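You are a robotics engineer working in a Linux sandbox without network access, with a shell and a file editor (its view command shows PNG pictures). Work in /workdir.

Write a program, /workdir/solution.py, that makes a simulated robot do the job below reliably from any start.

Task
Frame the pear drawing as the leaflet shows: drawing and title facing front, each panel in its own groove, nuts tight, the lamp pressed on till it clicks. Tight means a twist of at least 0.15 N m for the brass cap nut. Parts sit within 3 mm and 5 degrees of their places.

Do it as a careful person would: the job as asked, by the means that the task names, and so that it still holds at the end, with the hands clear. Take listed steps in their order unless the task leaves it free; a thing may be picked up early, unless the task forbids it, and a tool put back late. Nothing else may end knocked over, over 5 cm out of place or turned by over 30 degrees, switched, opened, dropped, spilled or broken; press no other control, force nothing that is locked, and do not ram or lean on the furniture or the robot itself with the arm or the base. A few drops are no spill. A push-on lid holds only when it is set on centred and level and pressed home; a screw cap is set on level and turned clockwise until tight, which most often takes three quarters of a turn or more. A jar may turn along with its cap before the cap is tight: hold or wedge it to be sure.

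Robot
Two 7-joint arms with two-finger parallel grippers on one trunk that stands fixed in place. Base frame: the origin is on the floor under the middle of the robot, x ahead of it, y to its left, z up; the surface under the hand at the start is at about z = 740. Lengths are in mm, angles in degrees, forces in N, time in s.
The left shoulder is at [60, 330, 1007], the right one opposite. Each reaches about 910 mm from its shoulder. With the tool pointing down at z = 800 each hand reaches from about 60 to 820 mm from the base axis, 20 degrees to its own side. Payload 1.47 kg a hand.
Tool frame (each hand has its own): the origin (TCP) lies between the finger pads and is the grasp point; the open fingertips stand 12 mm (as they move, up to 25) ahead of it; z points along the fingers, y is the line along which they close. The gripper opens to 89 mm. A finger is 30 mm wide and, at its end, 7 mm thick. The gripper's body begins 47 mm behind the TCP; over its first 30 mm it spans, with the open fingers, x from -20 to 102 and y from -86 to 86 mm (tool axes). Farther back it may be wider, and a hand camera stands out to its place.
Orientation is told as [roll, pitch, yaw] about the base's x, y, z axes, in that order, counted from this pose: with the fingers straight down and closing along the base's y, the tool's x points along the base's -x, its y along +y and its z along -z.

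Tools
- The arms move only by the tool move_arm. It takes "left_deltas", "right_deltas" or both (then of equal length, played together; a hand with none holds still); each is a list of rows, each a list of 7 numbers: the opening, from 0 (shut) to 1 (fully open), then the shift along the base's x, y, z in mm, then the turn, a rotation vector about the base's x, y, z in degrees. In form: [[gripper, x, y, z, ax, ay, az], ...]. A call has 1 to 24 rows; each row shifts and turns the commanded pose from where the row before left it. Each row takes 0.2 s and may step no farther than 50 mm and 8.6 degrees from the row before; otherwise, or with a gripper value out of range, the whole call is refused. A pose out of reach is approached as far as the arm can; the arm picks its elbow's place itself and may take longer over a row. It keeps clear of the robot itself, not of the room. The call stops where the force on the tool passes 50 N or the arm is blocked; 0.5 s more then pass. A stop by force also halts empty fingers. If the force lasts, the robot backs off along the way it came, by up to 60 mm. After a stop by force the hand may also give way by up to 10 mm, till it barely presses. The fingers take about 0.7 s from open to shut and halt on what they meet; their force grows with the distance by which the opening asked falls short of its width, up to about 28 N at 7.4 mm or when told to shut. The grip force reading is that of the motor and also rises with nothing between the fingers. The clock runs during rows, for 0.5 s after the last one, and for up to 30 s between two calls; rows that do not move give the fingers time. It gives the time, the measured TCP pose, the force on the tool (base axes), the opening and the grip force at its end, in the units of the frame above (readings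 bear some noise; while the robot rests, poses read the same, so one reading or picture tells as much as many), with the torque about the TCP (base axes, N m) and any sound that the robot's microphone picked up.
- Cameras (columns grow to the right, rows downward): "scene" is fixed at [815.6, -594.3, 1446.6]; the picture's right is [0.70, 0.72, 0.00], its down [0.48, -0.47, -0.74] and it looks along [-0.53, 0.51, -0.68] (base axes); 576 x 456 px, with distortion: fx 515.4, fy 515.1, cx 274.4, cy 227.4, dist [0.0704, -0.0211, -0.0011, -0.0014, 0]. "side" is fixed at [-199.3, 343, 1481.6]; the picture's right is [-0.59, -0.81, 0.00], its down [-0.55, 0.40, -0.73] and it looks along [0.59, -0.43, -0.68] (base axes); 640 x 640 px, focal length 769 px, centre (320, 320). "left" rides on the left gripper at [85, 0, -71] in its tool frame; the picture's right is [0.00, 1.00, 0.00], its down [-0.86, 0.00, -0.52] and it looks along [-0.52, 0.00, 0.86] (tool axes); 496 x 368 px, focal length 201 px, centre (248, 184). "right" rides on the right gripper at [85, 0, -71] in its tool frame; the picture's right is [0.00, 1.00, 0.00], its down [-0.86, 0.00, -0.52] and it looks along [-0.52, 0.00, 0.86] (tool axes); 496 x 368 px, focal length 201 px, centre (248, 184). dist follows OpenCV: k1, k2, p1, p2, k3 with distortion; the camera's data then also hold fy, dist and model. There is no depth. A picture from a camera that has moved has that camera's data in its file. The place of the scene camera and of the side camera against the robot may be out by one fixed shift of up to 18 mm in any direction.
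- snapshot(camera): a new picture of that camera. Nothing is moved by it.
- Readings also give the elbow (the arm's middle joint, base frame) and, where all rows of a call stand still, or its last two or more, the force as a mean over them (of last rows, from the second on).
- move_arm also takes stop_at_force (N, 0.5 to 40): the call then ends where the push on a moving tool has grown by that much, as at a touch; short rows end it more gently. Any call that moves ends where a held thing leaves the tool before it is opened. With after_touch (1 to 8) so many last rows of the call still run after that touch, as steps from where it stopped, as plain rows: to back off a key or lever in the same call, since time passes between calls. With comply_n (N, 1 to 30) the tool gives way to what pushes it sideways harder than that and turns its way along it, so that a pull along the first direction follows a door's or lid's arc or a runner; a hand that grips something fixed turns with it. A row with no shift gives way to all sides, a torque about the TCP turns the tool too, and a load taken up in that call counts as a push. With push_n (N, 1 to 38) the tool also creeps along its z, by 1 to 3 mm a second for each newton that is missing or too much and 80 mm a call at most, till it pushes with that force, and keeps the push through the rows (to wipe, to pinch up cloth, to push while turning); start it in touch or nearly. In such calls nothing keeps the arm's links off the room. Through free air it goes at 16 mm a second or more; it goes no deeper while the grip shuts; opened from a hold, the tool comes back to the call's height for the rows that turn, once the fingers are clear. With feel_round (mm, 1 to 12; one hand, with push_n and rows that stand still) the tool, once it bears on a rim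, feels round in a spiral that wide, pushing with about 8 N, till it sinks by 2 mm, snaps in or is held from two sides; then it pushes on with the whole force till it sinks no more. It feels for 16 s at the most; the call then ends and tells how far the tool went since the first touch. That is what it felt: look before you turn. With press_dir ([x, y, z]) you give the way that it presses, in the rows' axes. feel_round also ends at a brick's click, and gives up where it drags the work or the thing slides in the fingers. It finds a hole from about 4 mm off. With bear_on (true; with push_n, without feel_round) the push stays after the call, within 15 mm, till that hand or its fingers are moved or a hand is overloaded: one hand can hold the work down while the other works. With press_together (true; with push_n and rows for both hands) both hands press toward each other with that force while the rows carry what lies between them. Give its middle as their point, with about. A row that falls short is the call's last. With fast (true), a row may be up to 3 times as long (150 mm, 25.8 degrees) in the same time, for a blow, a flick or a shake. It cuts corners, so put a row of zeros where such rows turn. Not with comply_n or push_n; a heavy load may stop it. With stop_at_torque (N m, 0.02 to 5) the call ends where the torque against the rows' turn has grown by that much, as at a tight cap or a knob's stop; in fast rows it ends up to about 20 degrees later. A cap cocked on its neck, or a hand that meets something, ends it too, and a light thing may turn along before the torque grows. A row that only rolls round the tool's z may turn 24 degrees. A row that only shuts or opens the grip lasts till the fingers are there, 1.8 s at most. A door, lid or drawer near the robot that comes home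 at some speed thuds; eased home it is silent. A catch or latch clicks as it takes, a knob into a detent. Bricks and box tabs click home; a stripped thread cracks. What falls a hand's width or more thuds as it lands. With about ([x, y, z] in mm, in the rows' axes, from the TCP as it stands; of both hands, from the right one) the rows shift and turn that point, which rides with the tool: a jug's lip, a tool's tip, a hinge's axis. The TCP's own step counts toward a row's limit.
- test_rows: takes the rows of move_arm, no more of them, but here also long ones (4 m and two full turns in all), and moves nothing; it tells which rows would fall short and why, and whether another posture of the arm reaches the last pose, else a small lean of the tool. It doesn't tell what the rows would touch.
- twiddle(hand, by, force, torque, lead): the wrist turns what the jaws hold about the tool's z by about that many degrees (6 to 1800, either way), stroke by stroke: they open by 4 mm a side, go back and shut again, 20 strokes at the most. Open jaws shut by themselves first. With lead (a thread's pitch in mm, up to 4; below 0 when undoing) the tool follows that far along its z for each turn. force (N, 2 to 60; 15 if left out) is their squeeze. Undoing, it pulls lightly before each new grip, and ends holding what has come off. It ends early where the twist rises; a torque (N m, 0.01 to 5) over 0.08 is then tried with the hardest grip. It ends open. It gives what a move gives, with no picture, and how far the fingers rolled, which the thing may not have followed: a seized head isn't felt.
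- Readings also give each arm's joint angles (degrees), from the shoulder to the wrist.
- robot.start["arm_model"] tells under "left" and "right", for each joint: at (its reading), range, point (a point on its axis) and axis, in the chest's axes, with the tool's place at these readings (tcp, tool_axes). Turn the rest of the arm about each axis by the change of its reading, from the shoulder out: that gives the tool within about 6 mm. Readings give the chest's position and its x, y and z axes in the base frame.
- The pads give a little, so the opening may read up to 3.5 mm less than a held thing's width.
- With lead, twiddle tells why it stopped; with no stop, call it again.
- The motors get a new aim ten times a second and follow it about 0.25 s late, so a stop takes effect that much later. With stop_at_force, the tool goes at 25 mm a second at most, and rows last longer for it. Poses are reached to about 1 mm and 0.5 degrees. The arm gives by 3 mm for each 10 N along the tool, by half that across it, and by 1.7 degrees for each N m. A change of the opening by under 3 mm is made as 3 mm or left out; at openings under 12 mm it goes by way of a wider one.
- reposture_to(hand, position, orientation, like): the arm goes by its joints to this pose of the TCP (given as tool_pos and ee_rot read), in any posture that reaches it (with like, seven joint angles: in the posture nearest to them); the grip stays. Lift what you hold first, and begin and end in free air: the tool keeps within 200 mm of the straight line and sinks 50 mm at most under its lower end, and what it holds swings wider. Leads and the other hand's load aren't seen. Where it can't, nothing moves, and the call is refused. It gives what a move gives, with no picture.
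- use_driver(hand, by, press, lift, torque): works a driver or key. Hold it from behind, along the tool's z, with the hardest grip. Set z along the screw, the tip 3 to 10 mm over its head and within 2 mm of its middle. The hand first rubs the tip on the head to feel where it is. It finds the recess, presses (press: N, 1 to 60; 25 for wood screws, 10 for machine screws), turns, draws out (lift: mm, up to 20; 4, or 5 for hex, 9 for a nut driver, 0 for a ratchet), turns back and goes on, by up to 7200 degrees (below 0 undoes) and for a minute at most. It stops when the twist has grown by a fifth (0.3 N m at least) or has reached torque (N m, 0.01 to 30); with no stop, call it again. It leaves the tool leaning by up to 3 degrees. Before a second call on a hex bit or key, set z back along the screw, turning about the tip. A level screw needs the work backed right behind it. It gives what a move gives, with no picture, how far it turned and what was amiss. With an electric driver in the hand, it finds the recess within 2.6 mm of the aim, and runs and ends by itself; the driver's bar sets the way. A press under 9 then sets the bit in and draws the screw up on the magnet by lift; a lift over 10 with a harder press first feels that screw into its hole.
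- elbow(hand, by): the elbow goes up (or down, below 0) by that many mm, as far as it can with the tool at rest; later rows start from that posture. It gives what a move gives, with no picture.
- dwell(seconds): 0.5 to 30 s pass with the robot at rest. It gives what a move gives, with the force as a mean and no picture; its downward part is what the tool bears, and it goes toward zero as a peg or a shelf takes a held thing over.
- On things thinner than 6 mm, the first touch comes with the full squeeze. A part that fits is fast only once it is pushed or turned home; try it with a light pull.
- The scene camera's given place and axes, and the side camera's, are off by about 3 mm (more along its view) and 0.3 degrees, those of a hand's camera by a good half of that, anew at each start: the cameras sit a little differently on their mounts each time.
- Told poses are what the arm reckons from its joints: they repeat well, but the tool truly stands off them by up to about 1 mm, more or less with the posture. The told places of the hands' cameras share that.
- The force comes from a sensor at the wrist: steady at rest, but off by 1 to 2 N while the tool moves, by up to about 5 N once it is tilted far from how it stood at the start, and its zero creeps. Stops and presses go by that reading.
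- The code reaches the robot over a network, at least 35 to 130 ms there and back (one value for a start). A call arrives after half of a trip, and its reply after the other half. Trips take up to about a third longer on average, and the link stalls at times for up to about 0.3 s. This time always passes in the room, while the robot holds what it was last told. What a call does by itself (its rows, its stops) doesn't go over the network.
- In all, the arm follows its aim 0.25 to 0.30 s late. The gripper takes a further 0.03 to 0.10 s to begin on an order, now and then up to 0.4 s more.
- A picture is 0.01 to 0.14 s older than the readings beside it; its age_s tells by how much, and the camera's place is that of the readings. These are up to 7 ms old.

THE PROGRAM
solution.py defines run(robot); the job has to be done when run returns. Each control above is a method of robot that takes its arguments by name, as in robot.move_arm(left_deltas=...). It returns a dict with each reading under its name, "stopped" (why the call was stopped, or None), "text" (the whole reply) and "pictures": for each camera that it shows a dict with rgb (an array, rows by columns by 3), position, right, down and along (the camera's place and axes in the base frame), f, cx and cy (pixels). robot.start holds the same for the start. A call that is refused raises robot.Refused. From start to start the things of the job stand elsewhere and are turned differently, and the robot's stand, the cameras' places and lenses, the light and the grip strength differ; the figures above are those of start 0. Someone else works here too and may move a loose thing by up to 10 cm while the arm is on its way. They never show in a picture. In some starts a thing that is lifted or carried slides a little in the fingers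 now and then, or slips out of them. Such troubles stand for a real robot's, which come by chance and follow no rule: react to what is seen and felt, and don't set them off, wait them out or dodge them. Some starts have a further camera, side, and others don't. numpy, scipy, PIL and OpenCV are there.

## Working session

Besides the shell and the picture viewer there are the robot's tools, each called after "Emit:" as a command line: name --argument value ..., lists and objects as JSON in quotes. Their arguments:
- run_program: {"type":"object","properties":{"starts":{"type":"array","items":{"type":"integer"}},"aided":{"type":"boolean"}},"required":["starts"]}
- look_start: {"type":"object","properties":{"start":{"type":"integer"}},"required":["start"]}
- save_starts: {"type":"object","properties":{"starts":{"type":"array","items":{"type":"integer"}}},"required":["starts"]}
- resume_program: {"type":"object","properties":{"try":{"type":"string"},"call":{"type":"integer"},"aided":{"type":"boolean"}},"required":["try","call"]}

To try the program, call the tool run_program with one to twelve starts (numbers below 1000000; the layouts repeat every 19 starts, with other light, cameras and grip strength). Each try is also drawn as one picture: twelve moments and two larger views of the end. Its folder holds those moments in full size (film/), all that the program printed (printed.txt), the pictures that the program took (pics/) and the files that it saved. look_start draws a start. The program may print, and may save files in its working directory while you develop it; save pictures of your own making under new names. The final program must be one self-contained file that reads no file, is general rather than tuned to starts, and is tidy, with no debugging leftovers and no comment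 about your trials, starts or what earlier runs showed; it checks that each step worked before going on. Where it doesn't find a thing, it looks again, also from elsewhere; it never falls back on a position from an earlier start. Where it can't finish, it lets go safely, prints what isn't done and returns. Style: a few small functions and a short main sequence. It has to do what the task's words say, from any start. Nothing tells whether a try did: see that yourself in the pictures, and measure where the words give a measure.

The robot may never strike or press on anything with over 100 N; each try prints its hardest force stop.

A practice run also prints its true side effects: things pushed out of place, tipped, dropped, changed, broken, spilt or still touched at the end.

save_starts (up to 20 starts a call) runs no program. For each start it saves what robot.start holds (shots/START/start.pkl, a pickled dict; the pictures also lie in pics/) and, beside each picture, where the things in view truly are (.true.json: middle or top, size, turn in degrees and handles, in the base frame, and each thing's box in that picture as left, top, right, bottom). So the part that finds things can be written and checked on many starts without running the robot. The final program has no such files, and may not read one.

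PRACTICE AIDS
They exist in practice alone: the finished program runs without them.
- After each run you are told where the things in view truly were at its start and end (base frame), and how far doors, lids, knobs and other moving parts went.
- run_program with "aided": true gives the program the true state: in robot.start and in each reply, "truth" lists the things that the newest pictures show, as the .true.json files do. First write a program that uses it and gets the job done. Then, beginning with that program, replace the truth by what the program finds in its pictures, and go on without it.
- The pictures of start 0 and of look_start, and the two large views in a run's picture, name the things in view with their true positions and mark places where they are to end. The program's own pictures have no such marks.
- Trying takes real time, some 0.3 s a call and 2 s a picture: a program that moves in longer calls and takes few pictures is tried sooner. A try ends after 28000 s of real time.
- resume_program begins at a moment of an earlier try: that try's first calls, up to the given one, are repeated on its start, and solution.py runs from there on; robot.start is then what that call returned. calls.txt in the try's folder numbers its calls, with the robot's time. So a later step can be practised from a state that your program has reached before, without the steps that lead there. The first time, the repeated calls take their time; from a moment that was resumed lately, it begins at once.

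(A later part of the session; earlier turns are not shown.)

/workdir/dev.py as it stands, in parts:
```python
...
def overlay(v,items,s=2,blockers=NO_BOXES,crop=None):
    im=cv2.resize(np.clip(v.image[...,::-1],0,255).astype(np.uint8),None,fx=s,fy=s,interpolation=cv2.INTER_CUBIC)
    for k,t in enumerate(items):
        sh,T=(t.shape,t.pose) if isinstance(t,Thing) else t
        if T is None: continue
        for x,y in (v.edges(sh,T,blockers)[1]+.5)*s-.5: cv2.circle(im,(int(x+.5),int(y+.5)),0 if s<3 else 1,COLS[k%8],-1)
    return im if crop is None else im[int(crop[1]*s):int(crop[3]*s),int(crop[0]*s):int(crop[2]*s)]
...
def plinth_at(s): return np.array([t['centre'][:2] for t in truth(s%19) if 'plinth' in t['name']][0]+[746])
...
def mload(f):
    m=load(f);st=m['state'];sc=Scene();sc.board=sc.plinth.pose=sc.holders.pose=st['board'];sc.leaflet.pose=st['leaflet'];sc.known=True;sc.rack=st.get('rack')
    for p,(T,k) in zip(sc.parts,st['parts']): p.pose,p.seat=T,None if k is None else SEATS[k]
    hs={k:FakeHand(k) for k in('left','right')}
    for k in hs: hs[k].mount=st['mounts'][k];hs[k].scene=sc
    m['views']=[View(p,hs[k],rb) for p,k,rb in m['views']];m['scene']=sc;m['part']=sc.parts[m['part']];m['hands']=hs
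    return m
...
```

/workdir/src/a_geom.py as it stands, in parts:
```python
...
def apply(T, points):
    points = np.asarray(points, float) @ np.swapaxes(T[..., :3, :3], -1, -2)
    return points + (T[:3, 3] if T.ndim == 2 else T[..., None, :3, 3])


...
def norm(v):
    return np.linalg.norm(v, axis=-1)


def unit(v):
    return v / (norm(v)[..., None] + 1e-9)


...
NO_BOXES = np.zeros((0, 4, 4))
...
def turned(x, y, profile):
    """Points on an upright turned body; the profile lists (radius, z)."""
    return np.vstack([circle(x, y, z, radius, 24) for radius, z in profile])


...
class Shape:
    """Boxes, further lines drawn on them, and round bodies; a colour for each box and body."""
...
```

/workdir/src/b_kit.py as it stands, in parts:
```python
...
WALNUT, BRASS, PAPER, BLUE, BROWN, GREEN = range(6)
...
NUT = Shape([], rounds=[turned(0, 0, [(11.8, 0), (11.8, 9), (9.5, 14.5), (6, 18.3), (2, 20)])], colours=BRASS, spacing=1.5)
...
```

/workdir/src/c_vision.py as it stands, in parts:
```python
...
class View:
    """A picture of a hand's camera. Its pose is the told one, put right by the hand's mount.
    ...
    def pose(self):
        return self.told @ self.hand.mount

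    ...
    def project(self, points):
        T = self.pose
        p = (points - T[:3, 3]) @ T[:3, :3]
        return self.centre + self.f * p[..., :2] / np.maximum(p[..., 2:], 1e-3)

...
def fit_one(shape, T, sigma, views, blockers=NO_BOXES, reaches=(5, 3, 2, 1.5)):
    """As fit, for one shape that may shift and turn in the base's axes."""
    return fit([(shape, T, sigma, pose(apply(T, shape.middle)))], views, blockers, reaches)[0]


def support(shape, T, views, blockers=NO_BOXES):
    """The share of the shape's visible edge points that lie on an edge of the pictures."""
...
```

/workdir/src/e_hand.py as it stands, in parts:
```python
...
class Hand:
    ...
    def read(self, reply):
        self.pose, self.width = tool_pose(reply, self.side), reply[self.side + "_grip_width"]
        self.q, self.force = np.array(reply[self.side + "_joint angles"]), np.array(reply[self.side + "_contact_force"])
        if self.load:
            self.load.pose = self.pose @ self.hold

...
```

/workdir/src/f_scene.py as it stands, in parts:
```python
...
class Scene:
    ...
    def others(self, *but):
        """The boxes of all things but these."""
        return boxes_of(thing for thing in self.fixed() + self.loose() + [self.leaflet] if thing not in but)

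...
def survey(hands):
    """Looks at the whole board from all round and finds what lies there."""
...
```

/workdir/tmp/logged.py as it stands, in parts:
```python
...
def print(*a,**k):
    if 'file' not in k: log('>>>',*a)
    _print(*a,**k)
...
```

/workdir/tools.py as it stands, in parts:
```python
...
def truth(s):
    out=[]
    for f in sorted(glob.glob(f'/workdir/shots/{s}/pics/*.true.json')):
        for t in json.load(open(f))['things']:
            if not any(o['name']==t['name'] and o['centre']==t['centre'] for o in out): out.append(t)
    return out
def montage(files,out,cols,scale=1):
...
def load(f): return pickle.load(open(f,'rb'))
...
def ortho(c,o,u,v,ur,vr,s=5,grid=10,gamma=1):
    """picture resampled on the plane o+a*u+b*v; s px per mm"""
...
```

```bash
cd /workdir && python -c "
from tools import *
for t in truth(16): print({k:v for k,v in t.items() if k!='box'})
" | cut -c1-260; cat tools.py | head -40
```

```text
{'name': 'short bottom rail', 'centre': [249.0, 25.0, 754.0], 'size': [189.0, 40.0, 16.0], 'yaw': -80.0, 'tilt': 0, 'foot_top_z': [746.0, 762.0]}
{'name': 'grooved post', 'centre': [465.0, -255.0, 853.0], 'size': [22.0, 40.0, 206.0], 'yaw': -90.0, 'tilt': 0, 'foot_top_z': [750.0, 956.0]}
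{'name': 'grooved post', 'centre': [477.0, -373.0, 766.0], 'size': [22.0, 40.0, 206.0], 'yaw': -92.0, 'tilt': 90, 'foot_top_z': [746.0, 786.0]}
{'name': 'clear pane', 'centre': [423.0, 240.0, 824.0], 'size': [200.0, 3.0, 148.0], 'yaw': -90.0, 'tilt': 1, 'foot_top_z': [750.0, 898.0]}
{'name': 'window mount', 'centre': [337.0, 240.0, 824.0], 'size': [200.0, 3.0, 148.0], 'yaw': -90.0, 'tilt': 2, 'foot_top_z': [750.0, 898.0]}
{'name': 'pear drawing', 'centre': [378.0, 240.0, 824.0], 'size': [200.0, 3.0, 148.0], 'yaw': -90.0, 'tilt': 1, 'foot_top_z': [750.0, 898.0]}
{'name': 'backing board', 'centre': [468.0, 240.0, 824.0], 'size': [200.0, 3.0, 148.0], 'yaw': -90.0, 'tilt': 1, 'foot_top_z': [750.0, 898.0]}
{'name': 'long top rail', 'centre': [234.0, -264.0, 767.0], 'size': [248.0, 40.0, 42.0], 'yaw': 107.0, 'tilt': 0, 'foot_top_z': [746.0, 788.0]}
{'name': 'lamp arm', 'centre': [455.0, -400.0, 778.0], 'size': [12.0, 51.0, 57.0], 'yaw': -90.0, 'tilt': 1, 'foot_top_z': [749.0, 807.0]}
{'name': 'title plate', 'centre': [260.0, 245.0, 763.0], 'size': [60.0, 3.0, 26.0], 'yaw': -90.0, 'tilt': 0, 'foot_top_z': [750.0, 776.0]}
{'name': 'brass cap nut', 'centre': [389.0, -245.0, 756.0], 'size': [24.0, 23.0, 20.0], 'yaw': 150.0, 'tilt': 0, 'foot_top_z': [746.0, 766.0]}
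{'name': 'brass cap nut', 'centre': [370.0, -305.0, 756.0], 'size': [24.0, 23.0, 20.0], 'yaw': -90.0, 'tilt': 0, 'foot_top_z': [746.0, 766.0]}
{'name': 'picture lamp', 'centre': [322.0, -363.0, 754.0], 'size': [110.0, 22.0, 16.0], 'yaw': 91.0, 'tilt': 0, 'foot_top_z': [746.0, 762.0]}
{'name': 'frame plinth', 'centre': [400.0, -45.0, 762.0], 'size': [270.0, 90.0, 32.0], 'yaw': -90.0, 'tilt': 0, 'foot_top_z': [746.0, 778.0]}
{'name': 'green parts board', 'centre': [365.0, -45.0, 758.0], 'size': [800.0, 300.0, 36.0], 'yaw': -90.0, 'tilt': 0, 'foot_top_z': [740.0, 776.0]}
{'name': 'framing leaflet', 'centre': [687.0, -81.0, 873.0], 'size': [420.0, 193.0, 265.0], 'yaw': -89.0, 'tilt': 0, 'foot_top_z': [740.0, 1005.0]}
import json,pickle,glob,numpy as np,cv2,os
def truth(s):
    out=[]
    for f in sorted(glob.glob(f'/workdir/shots/{s}/pics/*.true.json')):
        for t in json.load(open(f))['things']:
            if not any(o['name']==t['name'] and o['centre']==t['centre'] for o in out): out.append(t)
    return out
def montage(files,out,cols,scale=1):
    ims=[cv2.imread(f) if isinstance(f,str) else f for f in files]
    ims=[cv2.resize(i,None,fx=scale,fy=scale,interpolation=cv2.INTER_CUBIC if scale>1 else cv2.INTER_AREA) for i in ims]
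    h=max(i.shape[0] for i in ims);w=max(i.shape[1] for i in ims)
    rows=(len(ims)+cols-1)//cols
    M=np.zeros((rows*h,cols*w,3),np.uint8)
    for k,i in enumerate(ims):
        M[k//cols*h:k//cols*h+i.shape[0],k%cols*w:k%cols*w+i.shape[1]]=i
    cv2.imwrite(out,M)
def load(f): return pickle.load(open(f,'rb'))
def proj(c,P):
    d=np.asarray(P,float)-c['position']; z=d@c['along']
    return np.stack([c['cx']+c['f']*(d@c['right'])/z,c['cy']+c['f']*(d@c['down'])/z],-1)
def ortho(c,o,u,v,ur,vr,s=5,grid=10,gamma=1):
    """picture resampled on the plane o+a*u+b*v; s px per mm"""
    a=np.arange(ur[0],ur[1],1/s);b=np.arange(vr[0],vr[1],1/s)
    P=np.array(o)+a[None,:,None]*np.array(u)+b[:,None,None]*np.array(v)
    q=(proj(c,P)-0.5).astype(np.float32)
    im=cv2.remap(c['rgb'][...,::-1].copy(),q[...,0],q[...,1],cv2.INTER_CUBIC)
    im=(255*(im/255.)**gamma).astype(np.uint8)
    for t in np.arange(np.ceil(ur[0]/grid)*grid,ur[1],grid):
        x=int((t-ur[0])*s); cv2.line(im,(x,0),(x,8),(255,255,0)); cv2.putText(im,str(int(t)),(x-8,20),0,.35,(255,255,0))
        for w in np.arange(np.ceil(vr[0]/grid)*grid,vr[1],grid): im[int((w-vr[0])*s),x]=(255,255,0)
    for t in np.arange(np.ceil(vr[0]/grid)*grid,vr[1],grid):
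        y=int((t-vr[0])*s); cv2.line(im,(0,y),(8,y),(255,255,0)); cv2.putText(im,str(int(t)),(10,y+4),0,.35,(255,255,0))
    return im
def lastrun(): return sorted(glob.glob('/workdir/runs/*'))[-1]+'/'
def show(names,cols=4,scale=1,d=None):
    d=d or lastrun()
    montage([cv2.resize(im,(480,480*im.shape[0]//im.shape[1])) for im in [load(d+x+'.pkl')['rgb'][...,::-1].copy() for x in names.split()]],'/workdir/tmp/m1.png',cols,scale)
```

```bash
cd /workdir && grep -n -A12 "PLAN nut" runs/025_start20/log.txt | cut -c1-170 | head -60; grep -n -A3 "PLAN nut" runs/025_start25/log.txt | cut -c1-170; python -c "
from tools import *
for s in (1,6):
  for t in truth(s):
    if 'nut' in t['name']: print(s,t['centre'],t['size'],t['yaw'])
"
```

```text
60:   524 #297 PLAN nut right c7 w24 lean 0/0 tip[0.0, 0.0, 3.0] to nut [505.0, -102.0, 949.0] (2s, real 756)
61-   535 #301   seen [-1.6, 1.2, 0.5, 0.0, 0.0, -0.0] support 0.64
62-   561 #314   meas d [-0.2, -0.5, 1.6, -0.0, -0.0, -0.0] goal [0.5, 0.4, -0.0] off [-0.1, -1.2, 38.5, 0.0, -0.2, -0.3] sup [0.22, 0.49]
63-   563 #317   meas d [-1.4, -0.7, 8.7, 0.0, 0.0, -0.0] goal [0.4, 0.3, 0.0] off [-1.8, -0.5, 24.8, 0.0, -0.2, -0.2] sup [0.26, 0.32]
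64-   565 #320   meas d [0.3, -0.2, -1.4, -0.0, 0.0, -0.0] goal [0.4, 0.4, 0.0] off [0.2, 0.8, 20.3, -0.1, -0.4, -0.1] sup [0.25, 0.37]
65-   566 #323   meas d [-0.0, -0.1, -0.1, -0.0, 0.0, 0.0] goal [0.5, 0.4, 0.0] off [0.2, -0.2, 21.4, 0.1, 0.0, -0.2] sup [0.22, 0.41]
66-   568 #326   meas d [0.2, -0.1, 0.4, -0.0, 0.0, 0.0] goal [0.4, 0.5, 0.0] off [0.8, 0.1, 20.6, 0.2, -0.1, -0.2] sup [0.26, 0.39]
67-   570 #329   meas d [-0.9, -0.2, -8.4, 0.0, -0.0, 0.0] goal [0.3, 0.5, 0.0] off [1.7, 0.9, 4.6, 0.4, -0.6, -0.2] sup [0.3, 0.58]
68-   599 #332    ! right twiddle [507.5, -100.3, 979.1] [-0.1, 0.6, 0.3] [-0.07, 0.05, -0.01] the grip shut on nothing {'heard': 'thud', 'fingers rolled': 150.0, 'stroke
69-   602 #335   meas d [-2.2, -1.2, 4.7, -0.3, 0.5, 0.2] goal [0.1, -0.1, -0.0] off [-0.3, 0.2, 9.3, -0.0, -0.0, 0.0] sup [0.2]
70-   602 #335 >>> Trouble: no hand can press the nut
71-   629 #352 survey 8 [499.0, 4.3] [('nut', [452.0, -185.0, 756.0]), ('nut', [436.0, -137.0, 765.0]), ('lamp arm', [555.0, -351.0, 792.0]), ('lamp', [419.0, -330.0, 754
72:   629 #352 PLAN nut left c7 w24 lean 0/0 tip[0.0, 0.0, 3.0] to nut [504.0, -102.0, 949.0] (1s, real 951)
73-   647 #356   seen [-0.7, 1.2, 0.5, 0.0, -0.0, 0.0] support 0.60
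74-   670 #369   meas d [-0.7, 0.8, -0.2, -0.0, 0.0, -0.0] goal [-0.1, 0.0, -0.0] off [-1.0, 1.1, 36.1, -0.2, -0.0, 0.2] sup [0.44, 0.29]
75-   672 #372   meas d [-0.7, 1.3, -1.2, 0.0, 0.0, -0.0] goal [-0.1, 0.1, -0.0] off [-0.5, 0.6, 15.0, -0.1, 0.1, 0.1] sup [0.38, 0.39]
76-   675 #375   meas d [0.7, -1.2, 1.6, -0.0, -0.0, -0.0] goal [-0.1, 0.3, 0.0] off [1.3, -2.2, 11.2, -0.4, -0.3, 0.2] sup [0.55, 0.38]
77-   676 #378   meas d [-0.3, 0.4, -1.1, 0.0, -0.0, -0.0] goal [-0.2, 0.3, -0.0] off [0.7, -0.8, 14.4, -0.1, 0.1, 0.1] sup [0.45, 0.39]
78-   677 #381   meas d [-0.1, 0.1, 0.1, -0.0, 0.0, 0.0] goal [-0.2, 0.1, -0.0] off [-0.4, 0.7, 16.7, -0.1, 0.1, 0.1] sup [0.38, 0.39]
79-   680 #384   meas d [0.7, -1.0, 2.0, -0.0, 0.0, -0.0] goal [-0.1, 0.3, 0.0] off [1.0, -2.1, 12.1, -0.4, -0.3, 0.1] sup [0.44, 0.37]
80-   682 #387   meas d [-0.5, 0.8, -1.3, 0.0, -0.0, 0.0] goal [-0.1, 0.3, 0.0] off [0.0, -0.7, 12.4, -0.1, 0.0, 0.1] sup [0.54, 0.35]
81-   683 #390   meas d [0.0, -0.2, -0.4, -0.0, 0.0, 0.0] goal [-0.2, 0.1, -0.0] off [0.1, -0.5, 17.2, -0.1, 0.1, 0.1] sup [0.49, 0.42]
82-   686 #393   meas d [0.2, 0.3, 0.7, 0.0, -0.0, 0.0] goal [-0.1, 0.3, 0.0] off [0.3, -0.7, 10.9, -0.2, -0.1, 0.1] sup [0.49, 0.33]
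83-   688 #396   meas d [-0.5, 0.2, -1.2, -0.0, 0.0, -0.0] goal [-0.2, 0.1, -0.0] off [0.0, 0.6, 20.8, -0.2, -0.1, 0.1] sup [0.43, 0.32]
84-   689 #399   meas d [0.5, -0.4, 0.8, -0.0, -0.0, 0.0] goal [-0.2, 0.1, -0.0] off [-0.0, -0.6, 16.8, -0.2, -0.1, 0.1] sup [0.44, 0.37]
--
116:   807 #508 PLAN nut right c7 w24 lean 0/0 tip[0.0, 0.0, 3.0] to nut [505.0, -101.0, 949.0] (1s, real 1248)
117-   818 #511   seen [0.8, 0.1, 0.1, 0.0, -0.0, 0.0] support 0.34
118-   835 #522   meas d [-0.1, -5.9, -0.1, 0.0, 0.0, 0.0] goal [0.1, 0.2, 0.0] off [0.1, -5.0, 35.7, 0.1, -0.0, 0.3] sup [0.0, 0.46]
119-   837 #525   meas d [0.1, 0.9, 1.1, 0.0, -0.0, -0.0] goal [0.1, 0.2, 0.0] off [-0.1, 0.4, 17.5, 0.2, 0.1, 0.3] sup [0.0, 0.64]
120-   840 #528   meas d [0.0, 0.4, 0.4, 0.0, -0.0, 0.0] goal [0.1, 0.3, 0.0] off [0.4, 1.0, 12.8, 0.2, -0.3, 0.3] sup [0.0, 0.62]
121-   841 #531   meas d [-0.2, -0.5, -0.8, -0.0, 0.0, -0.0] goal [0.1, 0.2, 0.0] off [-0.0, -0.9, 20.1, 0.3, -0.3, 0.3] sup [0.0, 0.62]
122-   842 #534   meas d [0.2, 0.3, 0.3, 0.0, -0.0, 0.0] goal [0.1, 0.2, 0.0] off [-0.2, 0.6, 17.0, -0.2, 0.3, -0.2] sup [0.0, 0.62]
123-   845 #537   meas d [0.0, 0.7, 0.2, 0.0, 0.0, 0.0] goal [0.1, 0.2, 0.0] off [1.0, 0.9, 13.0, 0.2, -0.2, -0.2] sup [0.0, 0.61]
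124-   846 #540   meas d [-0.0, -0.7, 0.5, 0.0, 0.0, 0.0] goal [0.1, 0.3, 0.0] off [0.2, 0.1, 20.5, 0.2, -0.2, -0.2] sup [0.0, 0.64]
125-   848 #543   meas d [0.1, 0.7, 0.5, 0.0, -0.0, 0.0] goal [0.1, 0.2, 0.1] off [0.3, 0.9, 18.1, 0.2, -0.2, -0.1] sup [0.0, 0.66]
126-   850 #546   meas d [0.1, 0.1, 0.1, -0.0, -0.0, -0.0] goal [0.1, 0.3, 0.0] off [0.3, -0.3, 13.6, 0.3, -0.2, -0.1] sup [0.0, 0.59]
127-   852 #549   meas d [-0.1, -0.2, -0.4, -0.0, 0.0, 0.0] goal [0.1, 0.3, 0.0] off [0.2, -0.6, 20.5, 0.3, -0.2, -0.2] sup [0.0, 0.61]
128-   853 #552   meas d [0.1, -0.1, -0.6, -0.0, -0.0, 0.0] goal [0.1, 0.3, 0.0] off [-0.5, -0.4, 16.4, -0.1, 0.4, 0.4] sup [0.0, 0.59]
--
149:  1112 #633 PLAN nut right c11 w24 lean 0/0 tip[0.0, 0.0, 3.0] to nut [504.0, -102.0, 949.0] (1s, real 1804)
150-  1122 #636   seen [0.1, 0.1, -0.1, 0.0, 0.0, -0.0] support 0.29
151-  1122 #636 >>> Trouble: the nut is no longer where it was
152-  1132 #639 >>> Not done: nut, nut, lamp arm, lamp, title
83:   514 #354 PLAN nut right c5 w24 lean 0/0 tip[0.0, 0.0, 3.0] to nut [506.0, -100.0, 949.0] (3s, real 951)
84-   528 #358   seen [-0.9, 0.1, 0.5, 0.0, 0.0, 0.0] support 0.52
85-   549 #370   meas d [-1.1, -0.7, -0.2, 0.0, -0.0, 0.0] goal [0.0, -0.0, 0.0] off [-1.4, -0.8, 36.8, -0.1, -0.3, -0.2] sup [0.31, 0.34]
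86-   552 #373   meas d [-1.0, -0.8, -0.7, -0.0, -0.0, 0.0] goal [-0.0, 0.2, -0.0] off [-0.4, -0.1, 15.7, 0.0, 0.2, 0.4] sup [0.26, 0.5]
1 [454.0, -184.0, 756.0] [24.0, 23.0, 20.0] -109.0
1 [470.0, -255.0, 756.0] [24.0, 23.0, 20.0] -90.0
6 [460.0, -207.0, 756.0] [24.0, 23.0, 20.0] -80.0
6 [470.0, -255.0, 756.0] [24.0, 23.0, 20.0] -90.0
```

```bash
cd /workdir && cat > tmp/n1.py <<'E'
exec(open('/workdir/dev.py').read())
# nut outline against truth in pick views
ims=[]
for run,n,s in (('025_start20',301,1),('025_start20',356,1),('025_start25',358,6)):
    m=mload(f'/workdir/runs/{run}/m{n}.pk');v=m['views'][0]
    tr=min([t for t in truth(s) if 'nut' in t['name']],key=lambda t:norm(np.array(t['centre'])-m['T'][:3,3]))
    T=pose(np.array(tr['centre'])-10*Z);print(run,n,tr['centre'],m['T'][:3,3],v.eye)
    c=v.project(apply(T,(0,0,10)));crop=np.r_[c-25,c+25].round()
    ims+=[overlay(v,[],9,crop=crop),overlay(v,[(NUT,T)],9,crop=crop)]
montage(ims,'/workdir/tmp/m1.png',4)
E
python tmp/n1.py
```

```text
025_start20 301 [470.0, -255.0, 756.0] [ 467.74 -256.04  746.57] [ 556.48 -259.53  905.96]
025_start20 356 [454.0, -184.0, 756.0] [ 451.73 -183.83  746.58] [ 498.11 -260.82  904.67]
025_start25 358 [460.0, -207.0, 756.0] [ 460.11 -208.24  746.53] [ 537.3  -164.31  907.63]
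```

View /workdir/tmp/m1.png

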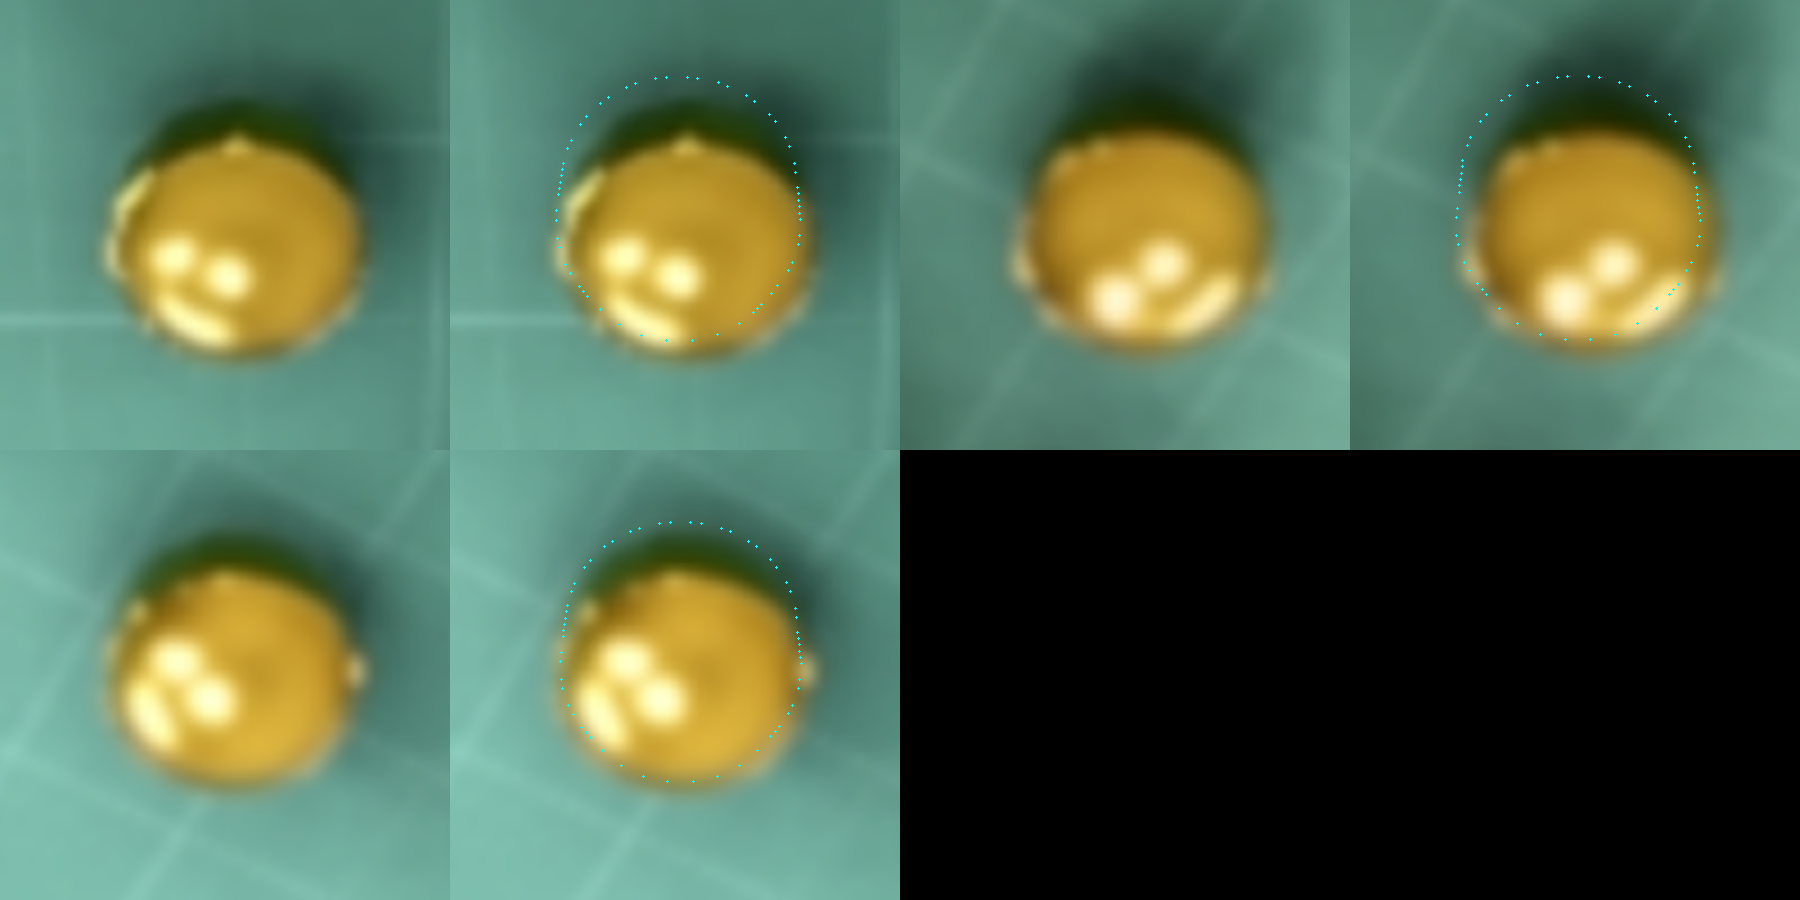

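```bash
cd /workdir && cat > tmp/n1.py <<'E'
exec(open('/workdir/dev.py').read())
ims=[]
for zr in (9,11):
  prof=[(11.8,0),(11.8,zr),(9.5,15),(6,18.3),(2,20)]
  N2=Shape([],rounds=[turned(0,0,prof),turned(0,0,prof[1:])],colours=BRASS,spacing=1.5)
  for run,n,s in (('025_start20',301,1),('025_start20',356,1),('025_start25',358,6)):
    m=mload(f'/workdir/runs/{run}/m{n}.pk');v=m['views'][0]
    tr=min([t for t in truth(s) if 'nut' in t['name']],key=lambda t:norm(np.array(t['centre'])-m['T'][:3,3]))
    T=m['T'].copy();T[2,3]=746
    for k in range(2): T=fit_one(N2,T,[2,2,.01,.01,.01,.01],[v],NO_BOXES)
    print(zr,run,n,T[:3,3]-tr['centre'],m['scene'].board[:3,3]-plinth_at(s),support(N2,T,[v]))
    c=v.project(apply(T,(0,0,10)));crop=np.r_[c-25,c+25].round()
    ims+=[overlay(v,[(N2,T)],7,crop=crop)]
montage(ims,'/workdir/tmp/m1.png',3)
E
python tmp/n1.py
```

```text
9 025_start20 301 [ -2.58  -0.94 -10.  ] [-0.32 -1.38  0.04] 0.6937659246128912
9 025_start20 356 [ -2.47   0.45 -10.  ] [-0.97 -0.7   0.04] 0.6531570907011508
9 025_start25 358 [ -0.42  -1.39 -10.  ] [0.34 0.5  0.03] 0.6687998050866333
11 025_start20 301 [ -1.56  -1.11 -10.  ] [-0.32 -1.38  0.04] 0.6154675377309993
11 025_start20 356 [ -1.59  -0.71 -10.  ] [-0.97 -0.7   0.04] 0.570047485488129
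11 025_start25 358 [  0.08  -0.63 -10.  ] [0.34 0.5  0.03] 0.5893820402204566
```

View /workdir/tmp/m1.png

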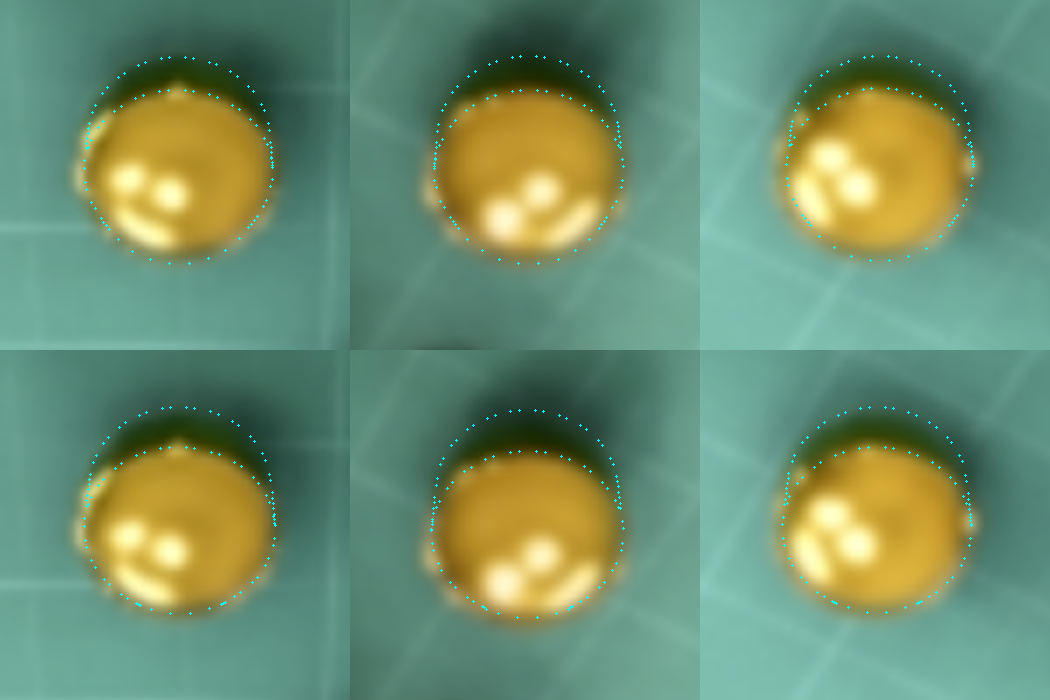

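```bash
cd /workdir && cat > tmp/n2.py <<'E'
exec(open('/workdir/dev.py').read())
ims=[]
for f in sorted(glob.glob('/workdir/runs/018_start16/[bcd]?.pkl')):
    c=load(f)
    for P in ((405,-151,959),):
        P=np.array(P,float);d=P-c['position'];q=(c['cx']+c['f']*(d@c['right'])/(d@c['along']),c['cy']+c['f']*(d@c['down'])/(d@c['along']))
        if d@c['along']>0 and 20<q[0]<c['rgb'].shape[1]-20 and 20<q[1]<c['rgb'].shape[0]-20:
            print(f[-6:],np.round(norm(d)/c['f'],2),np.round(np.degrees(np.arcsin(-d[2]/norm(d)))))
            from tools import ortho
            u=unit(np.cross(d,Z));w=unit(np.cross(d,u))
            im=ortho({k:np.array(c[k]) for k in('position','right','down','along','f','cx','cy','rgb')},P,u,w,(-22,22),(-22,22),8,10);cv2.putText(im,f[-6:-4],(300,340),0,.6,(0,0,255),2);ims.append(im)
montage(ims,'/workdir/tmp/m1.png',5)
E
python tmp/n2.py
```

```text
b2.pkl 1.1 52.0
b3.pkl 1.28 58.0
b4.pkl 1.42 48.0
c2.pkl 1.29 41.0
c3.pkl 1.23 38.0
c4.pkl 1.43 47.0
```

View /workdir/tmp/m1.png

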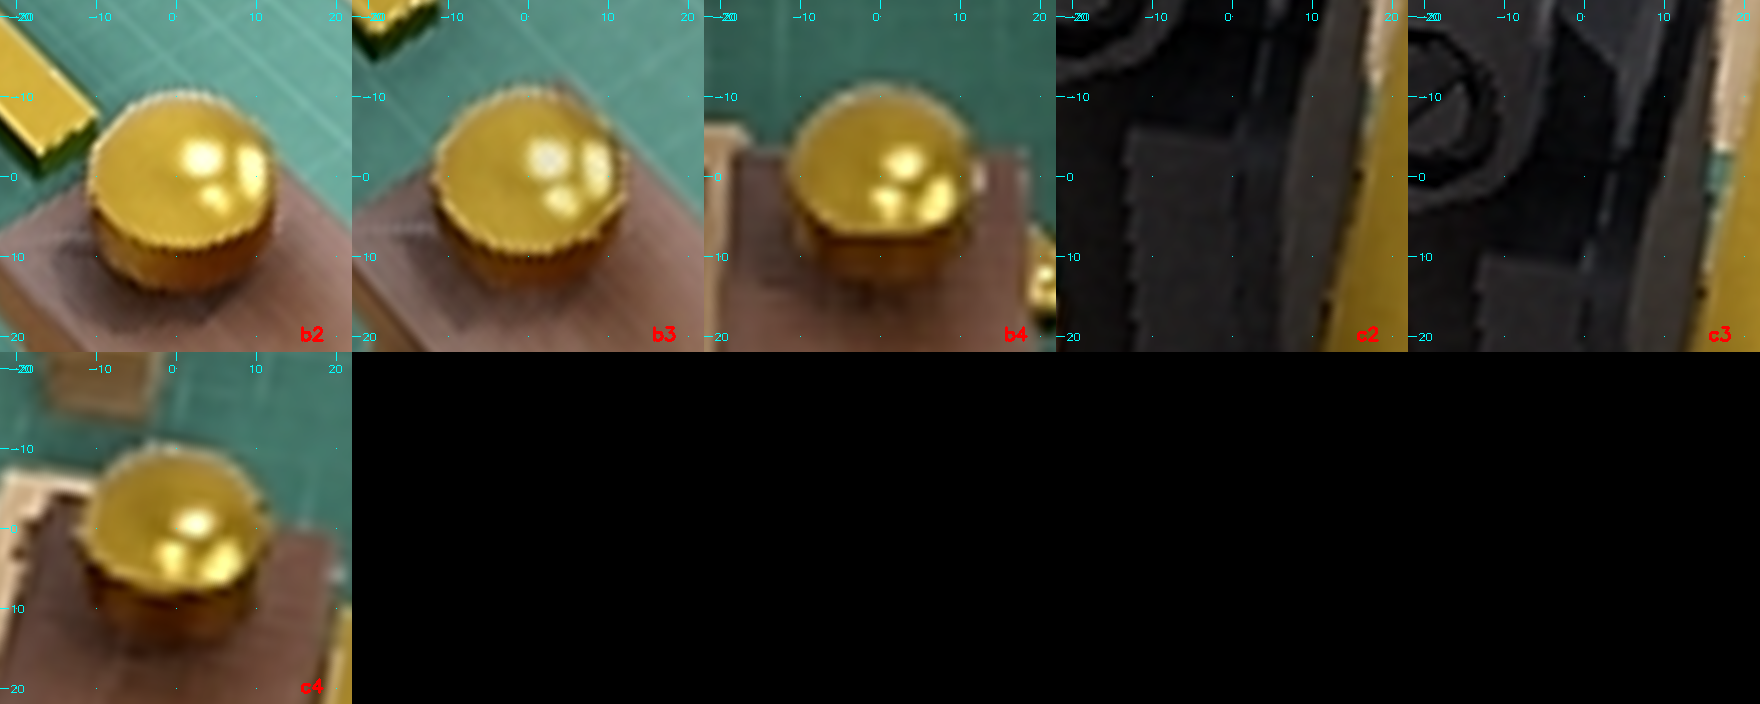

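```bash
cd /workdir && cat > tmp/n1.py <<'E'
exec(open('/workdir/dev.py').read())
D=[]
for run,n,s in (('025_start20',301,1),('025_start20',356,1),('025_start25',358,6)):
    m=mload(f'/workdir/runs/{run}/m{n}.pk');v=m['views'][0]
    tr=min([t for t in truth(s) if 'nut' in t['name']],key=lambda t:norm(np.array(t['centre'])-m['T'][:3,3]))
    sv=[View(p,m['hands'][k],rb) for p,k,rb in load(f'/workdir/runs/{run}/survey.pk')]
    D.append((m,v,sv,tr))
for zr,rf,top in [(11,10,(8,17)),(12,10,(8,17)),(12,10.7,(8,17)),(13,10,(8,17.5)),(13,10.7,(8,17.5)),(14,10.7,(8,18)),(12,10.7,(8,18)),(12,11.5,(8,17))]:
  prof=[(rf,0),(11.8,zr-1),(11.8,zr),top,(3,19.7)]
  N2=Shape([],rounds=[turned(0,0,prof),turned(0,0,prof[2:])],colours=BRASS,spacing=1.5);out=[]
  for m,v,sv,tr in D:
    T=m['T'].copy();T[2,3]=746;S=T;b=m['scene'].others(m['part'])
    for k in range(2): T=fit_one(N2,T,[2,2,.01,.01,.01,.01],[v],NO_BOXES);S=fit_one(N2,S,[2,2,.01,.01,.01,.01],sv,b)
    away=unit((T[:3,3]-v.eye)*(1,1,0));e=T[:3,3]-tr['centre']-(m['scene'].board[:3,3]-plinth_at(1 if tr['centre'][0]!=460 else 6))
    out.append(np.r_[e@away,(T[:3,3]-S[:3,3])@away,support(N2,T,[v]),support(N2,S,sv,b)])
  print(zr,rf,top,*np.array(out).T)
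E
python tmp/n1.py
```

```text
11 10 (8, 17) [ 0.68 -0.09  0.42] [0.39 0.35 0.42] [0.7  0.67 0.64] [0.63 0.6  0.67]
12 10 (8, 17) [ 0.6  -0.44  0.21] [ 0.17 -0.04  0.16] [0.68 0.65 0.68] [0.63 0.61 0.65]
12 10.7 (8, 17) [ 0.73 -0.43  0.7 ] [ 0.4  -0.02  0.69] [0.64 0.62 0.68] [0.62 0.61 0.64]
13 10 (8, 17.5) [ 0.17 -1.16 -0.16] [-0.48 -0.5  -0.41] [0.67 0.6  0.71] [0.64 0.63 0.65]
13 10.7 (8, 17.5) [ 0.09 -1.02 -0.02] [-0.52 -0.3  -0.19] [0.66 0.58 0.66] [0.64 0.62 0.64]
14 10.7 (8, 18) [-0.41 -1.72 -0.71] [-1.32 -0.79 -0.76] [0.63 0.52 0.63] [0.62 0.62 0.63]
12 10.7 (8, 18) [ 0.84 -0.49  0.69] [0.16 0.15 0.63] [0.63 0.62 0.68] [0.64 0.61 0.64]
12 11.5 (8, 17) [ 0.69 -0.36  0.76] [ 0.47 -0.05  0.75] [0.58 0.57 0.61] [0.59 0.56 0.61]
```

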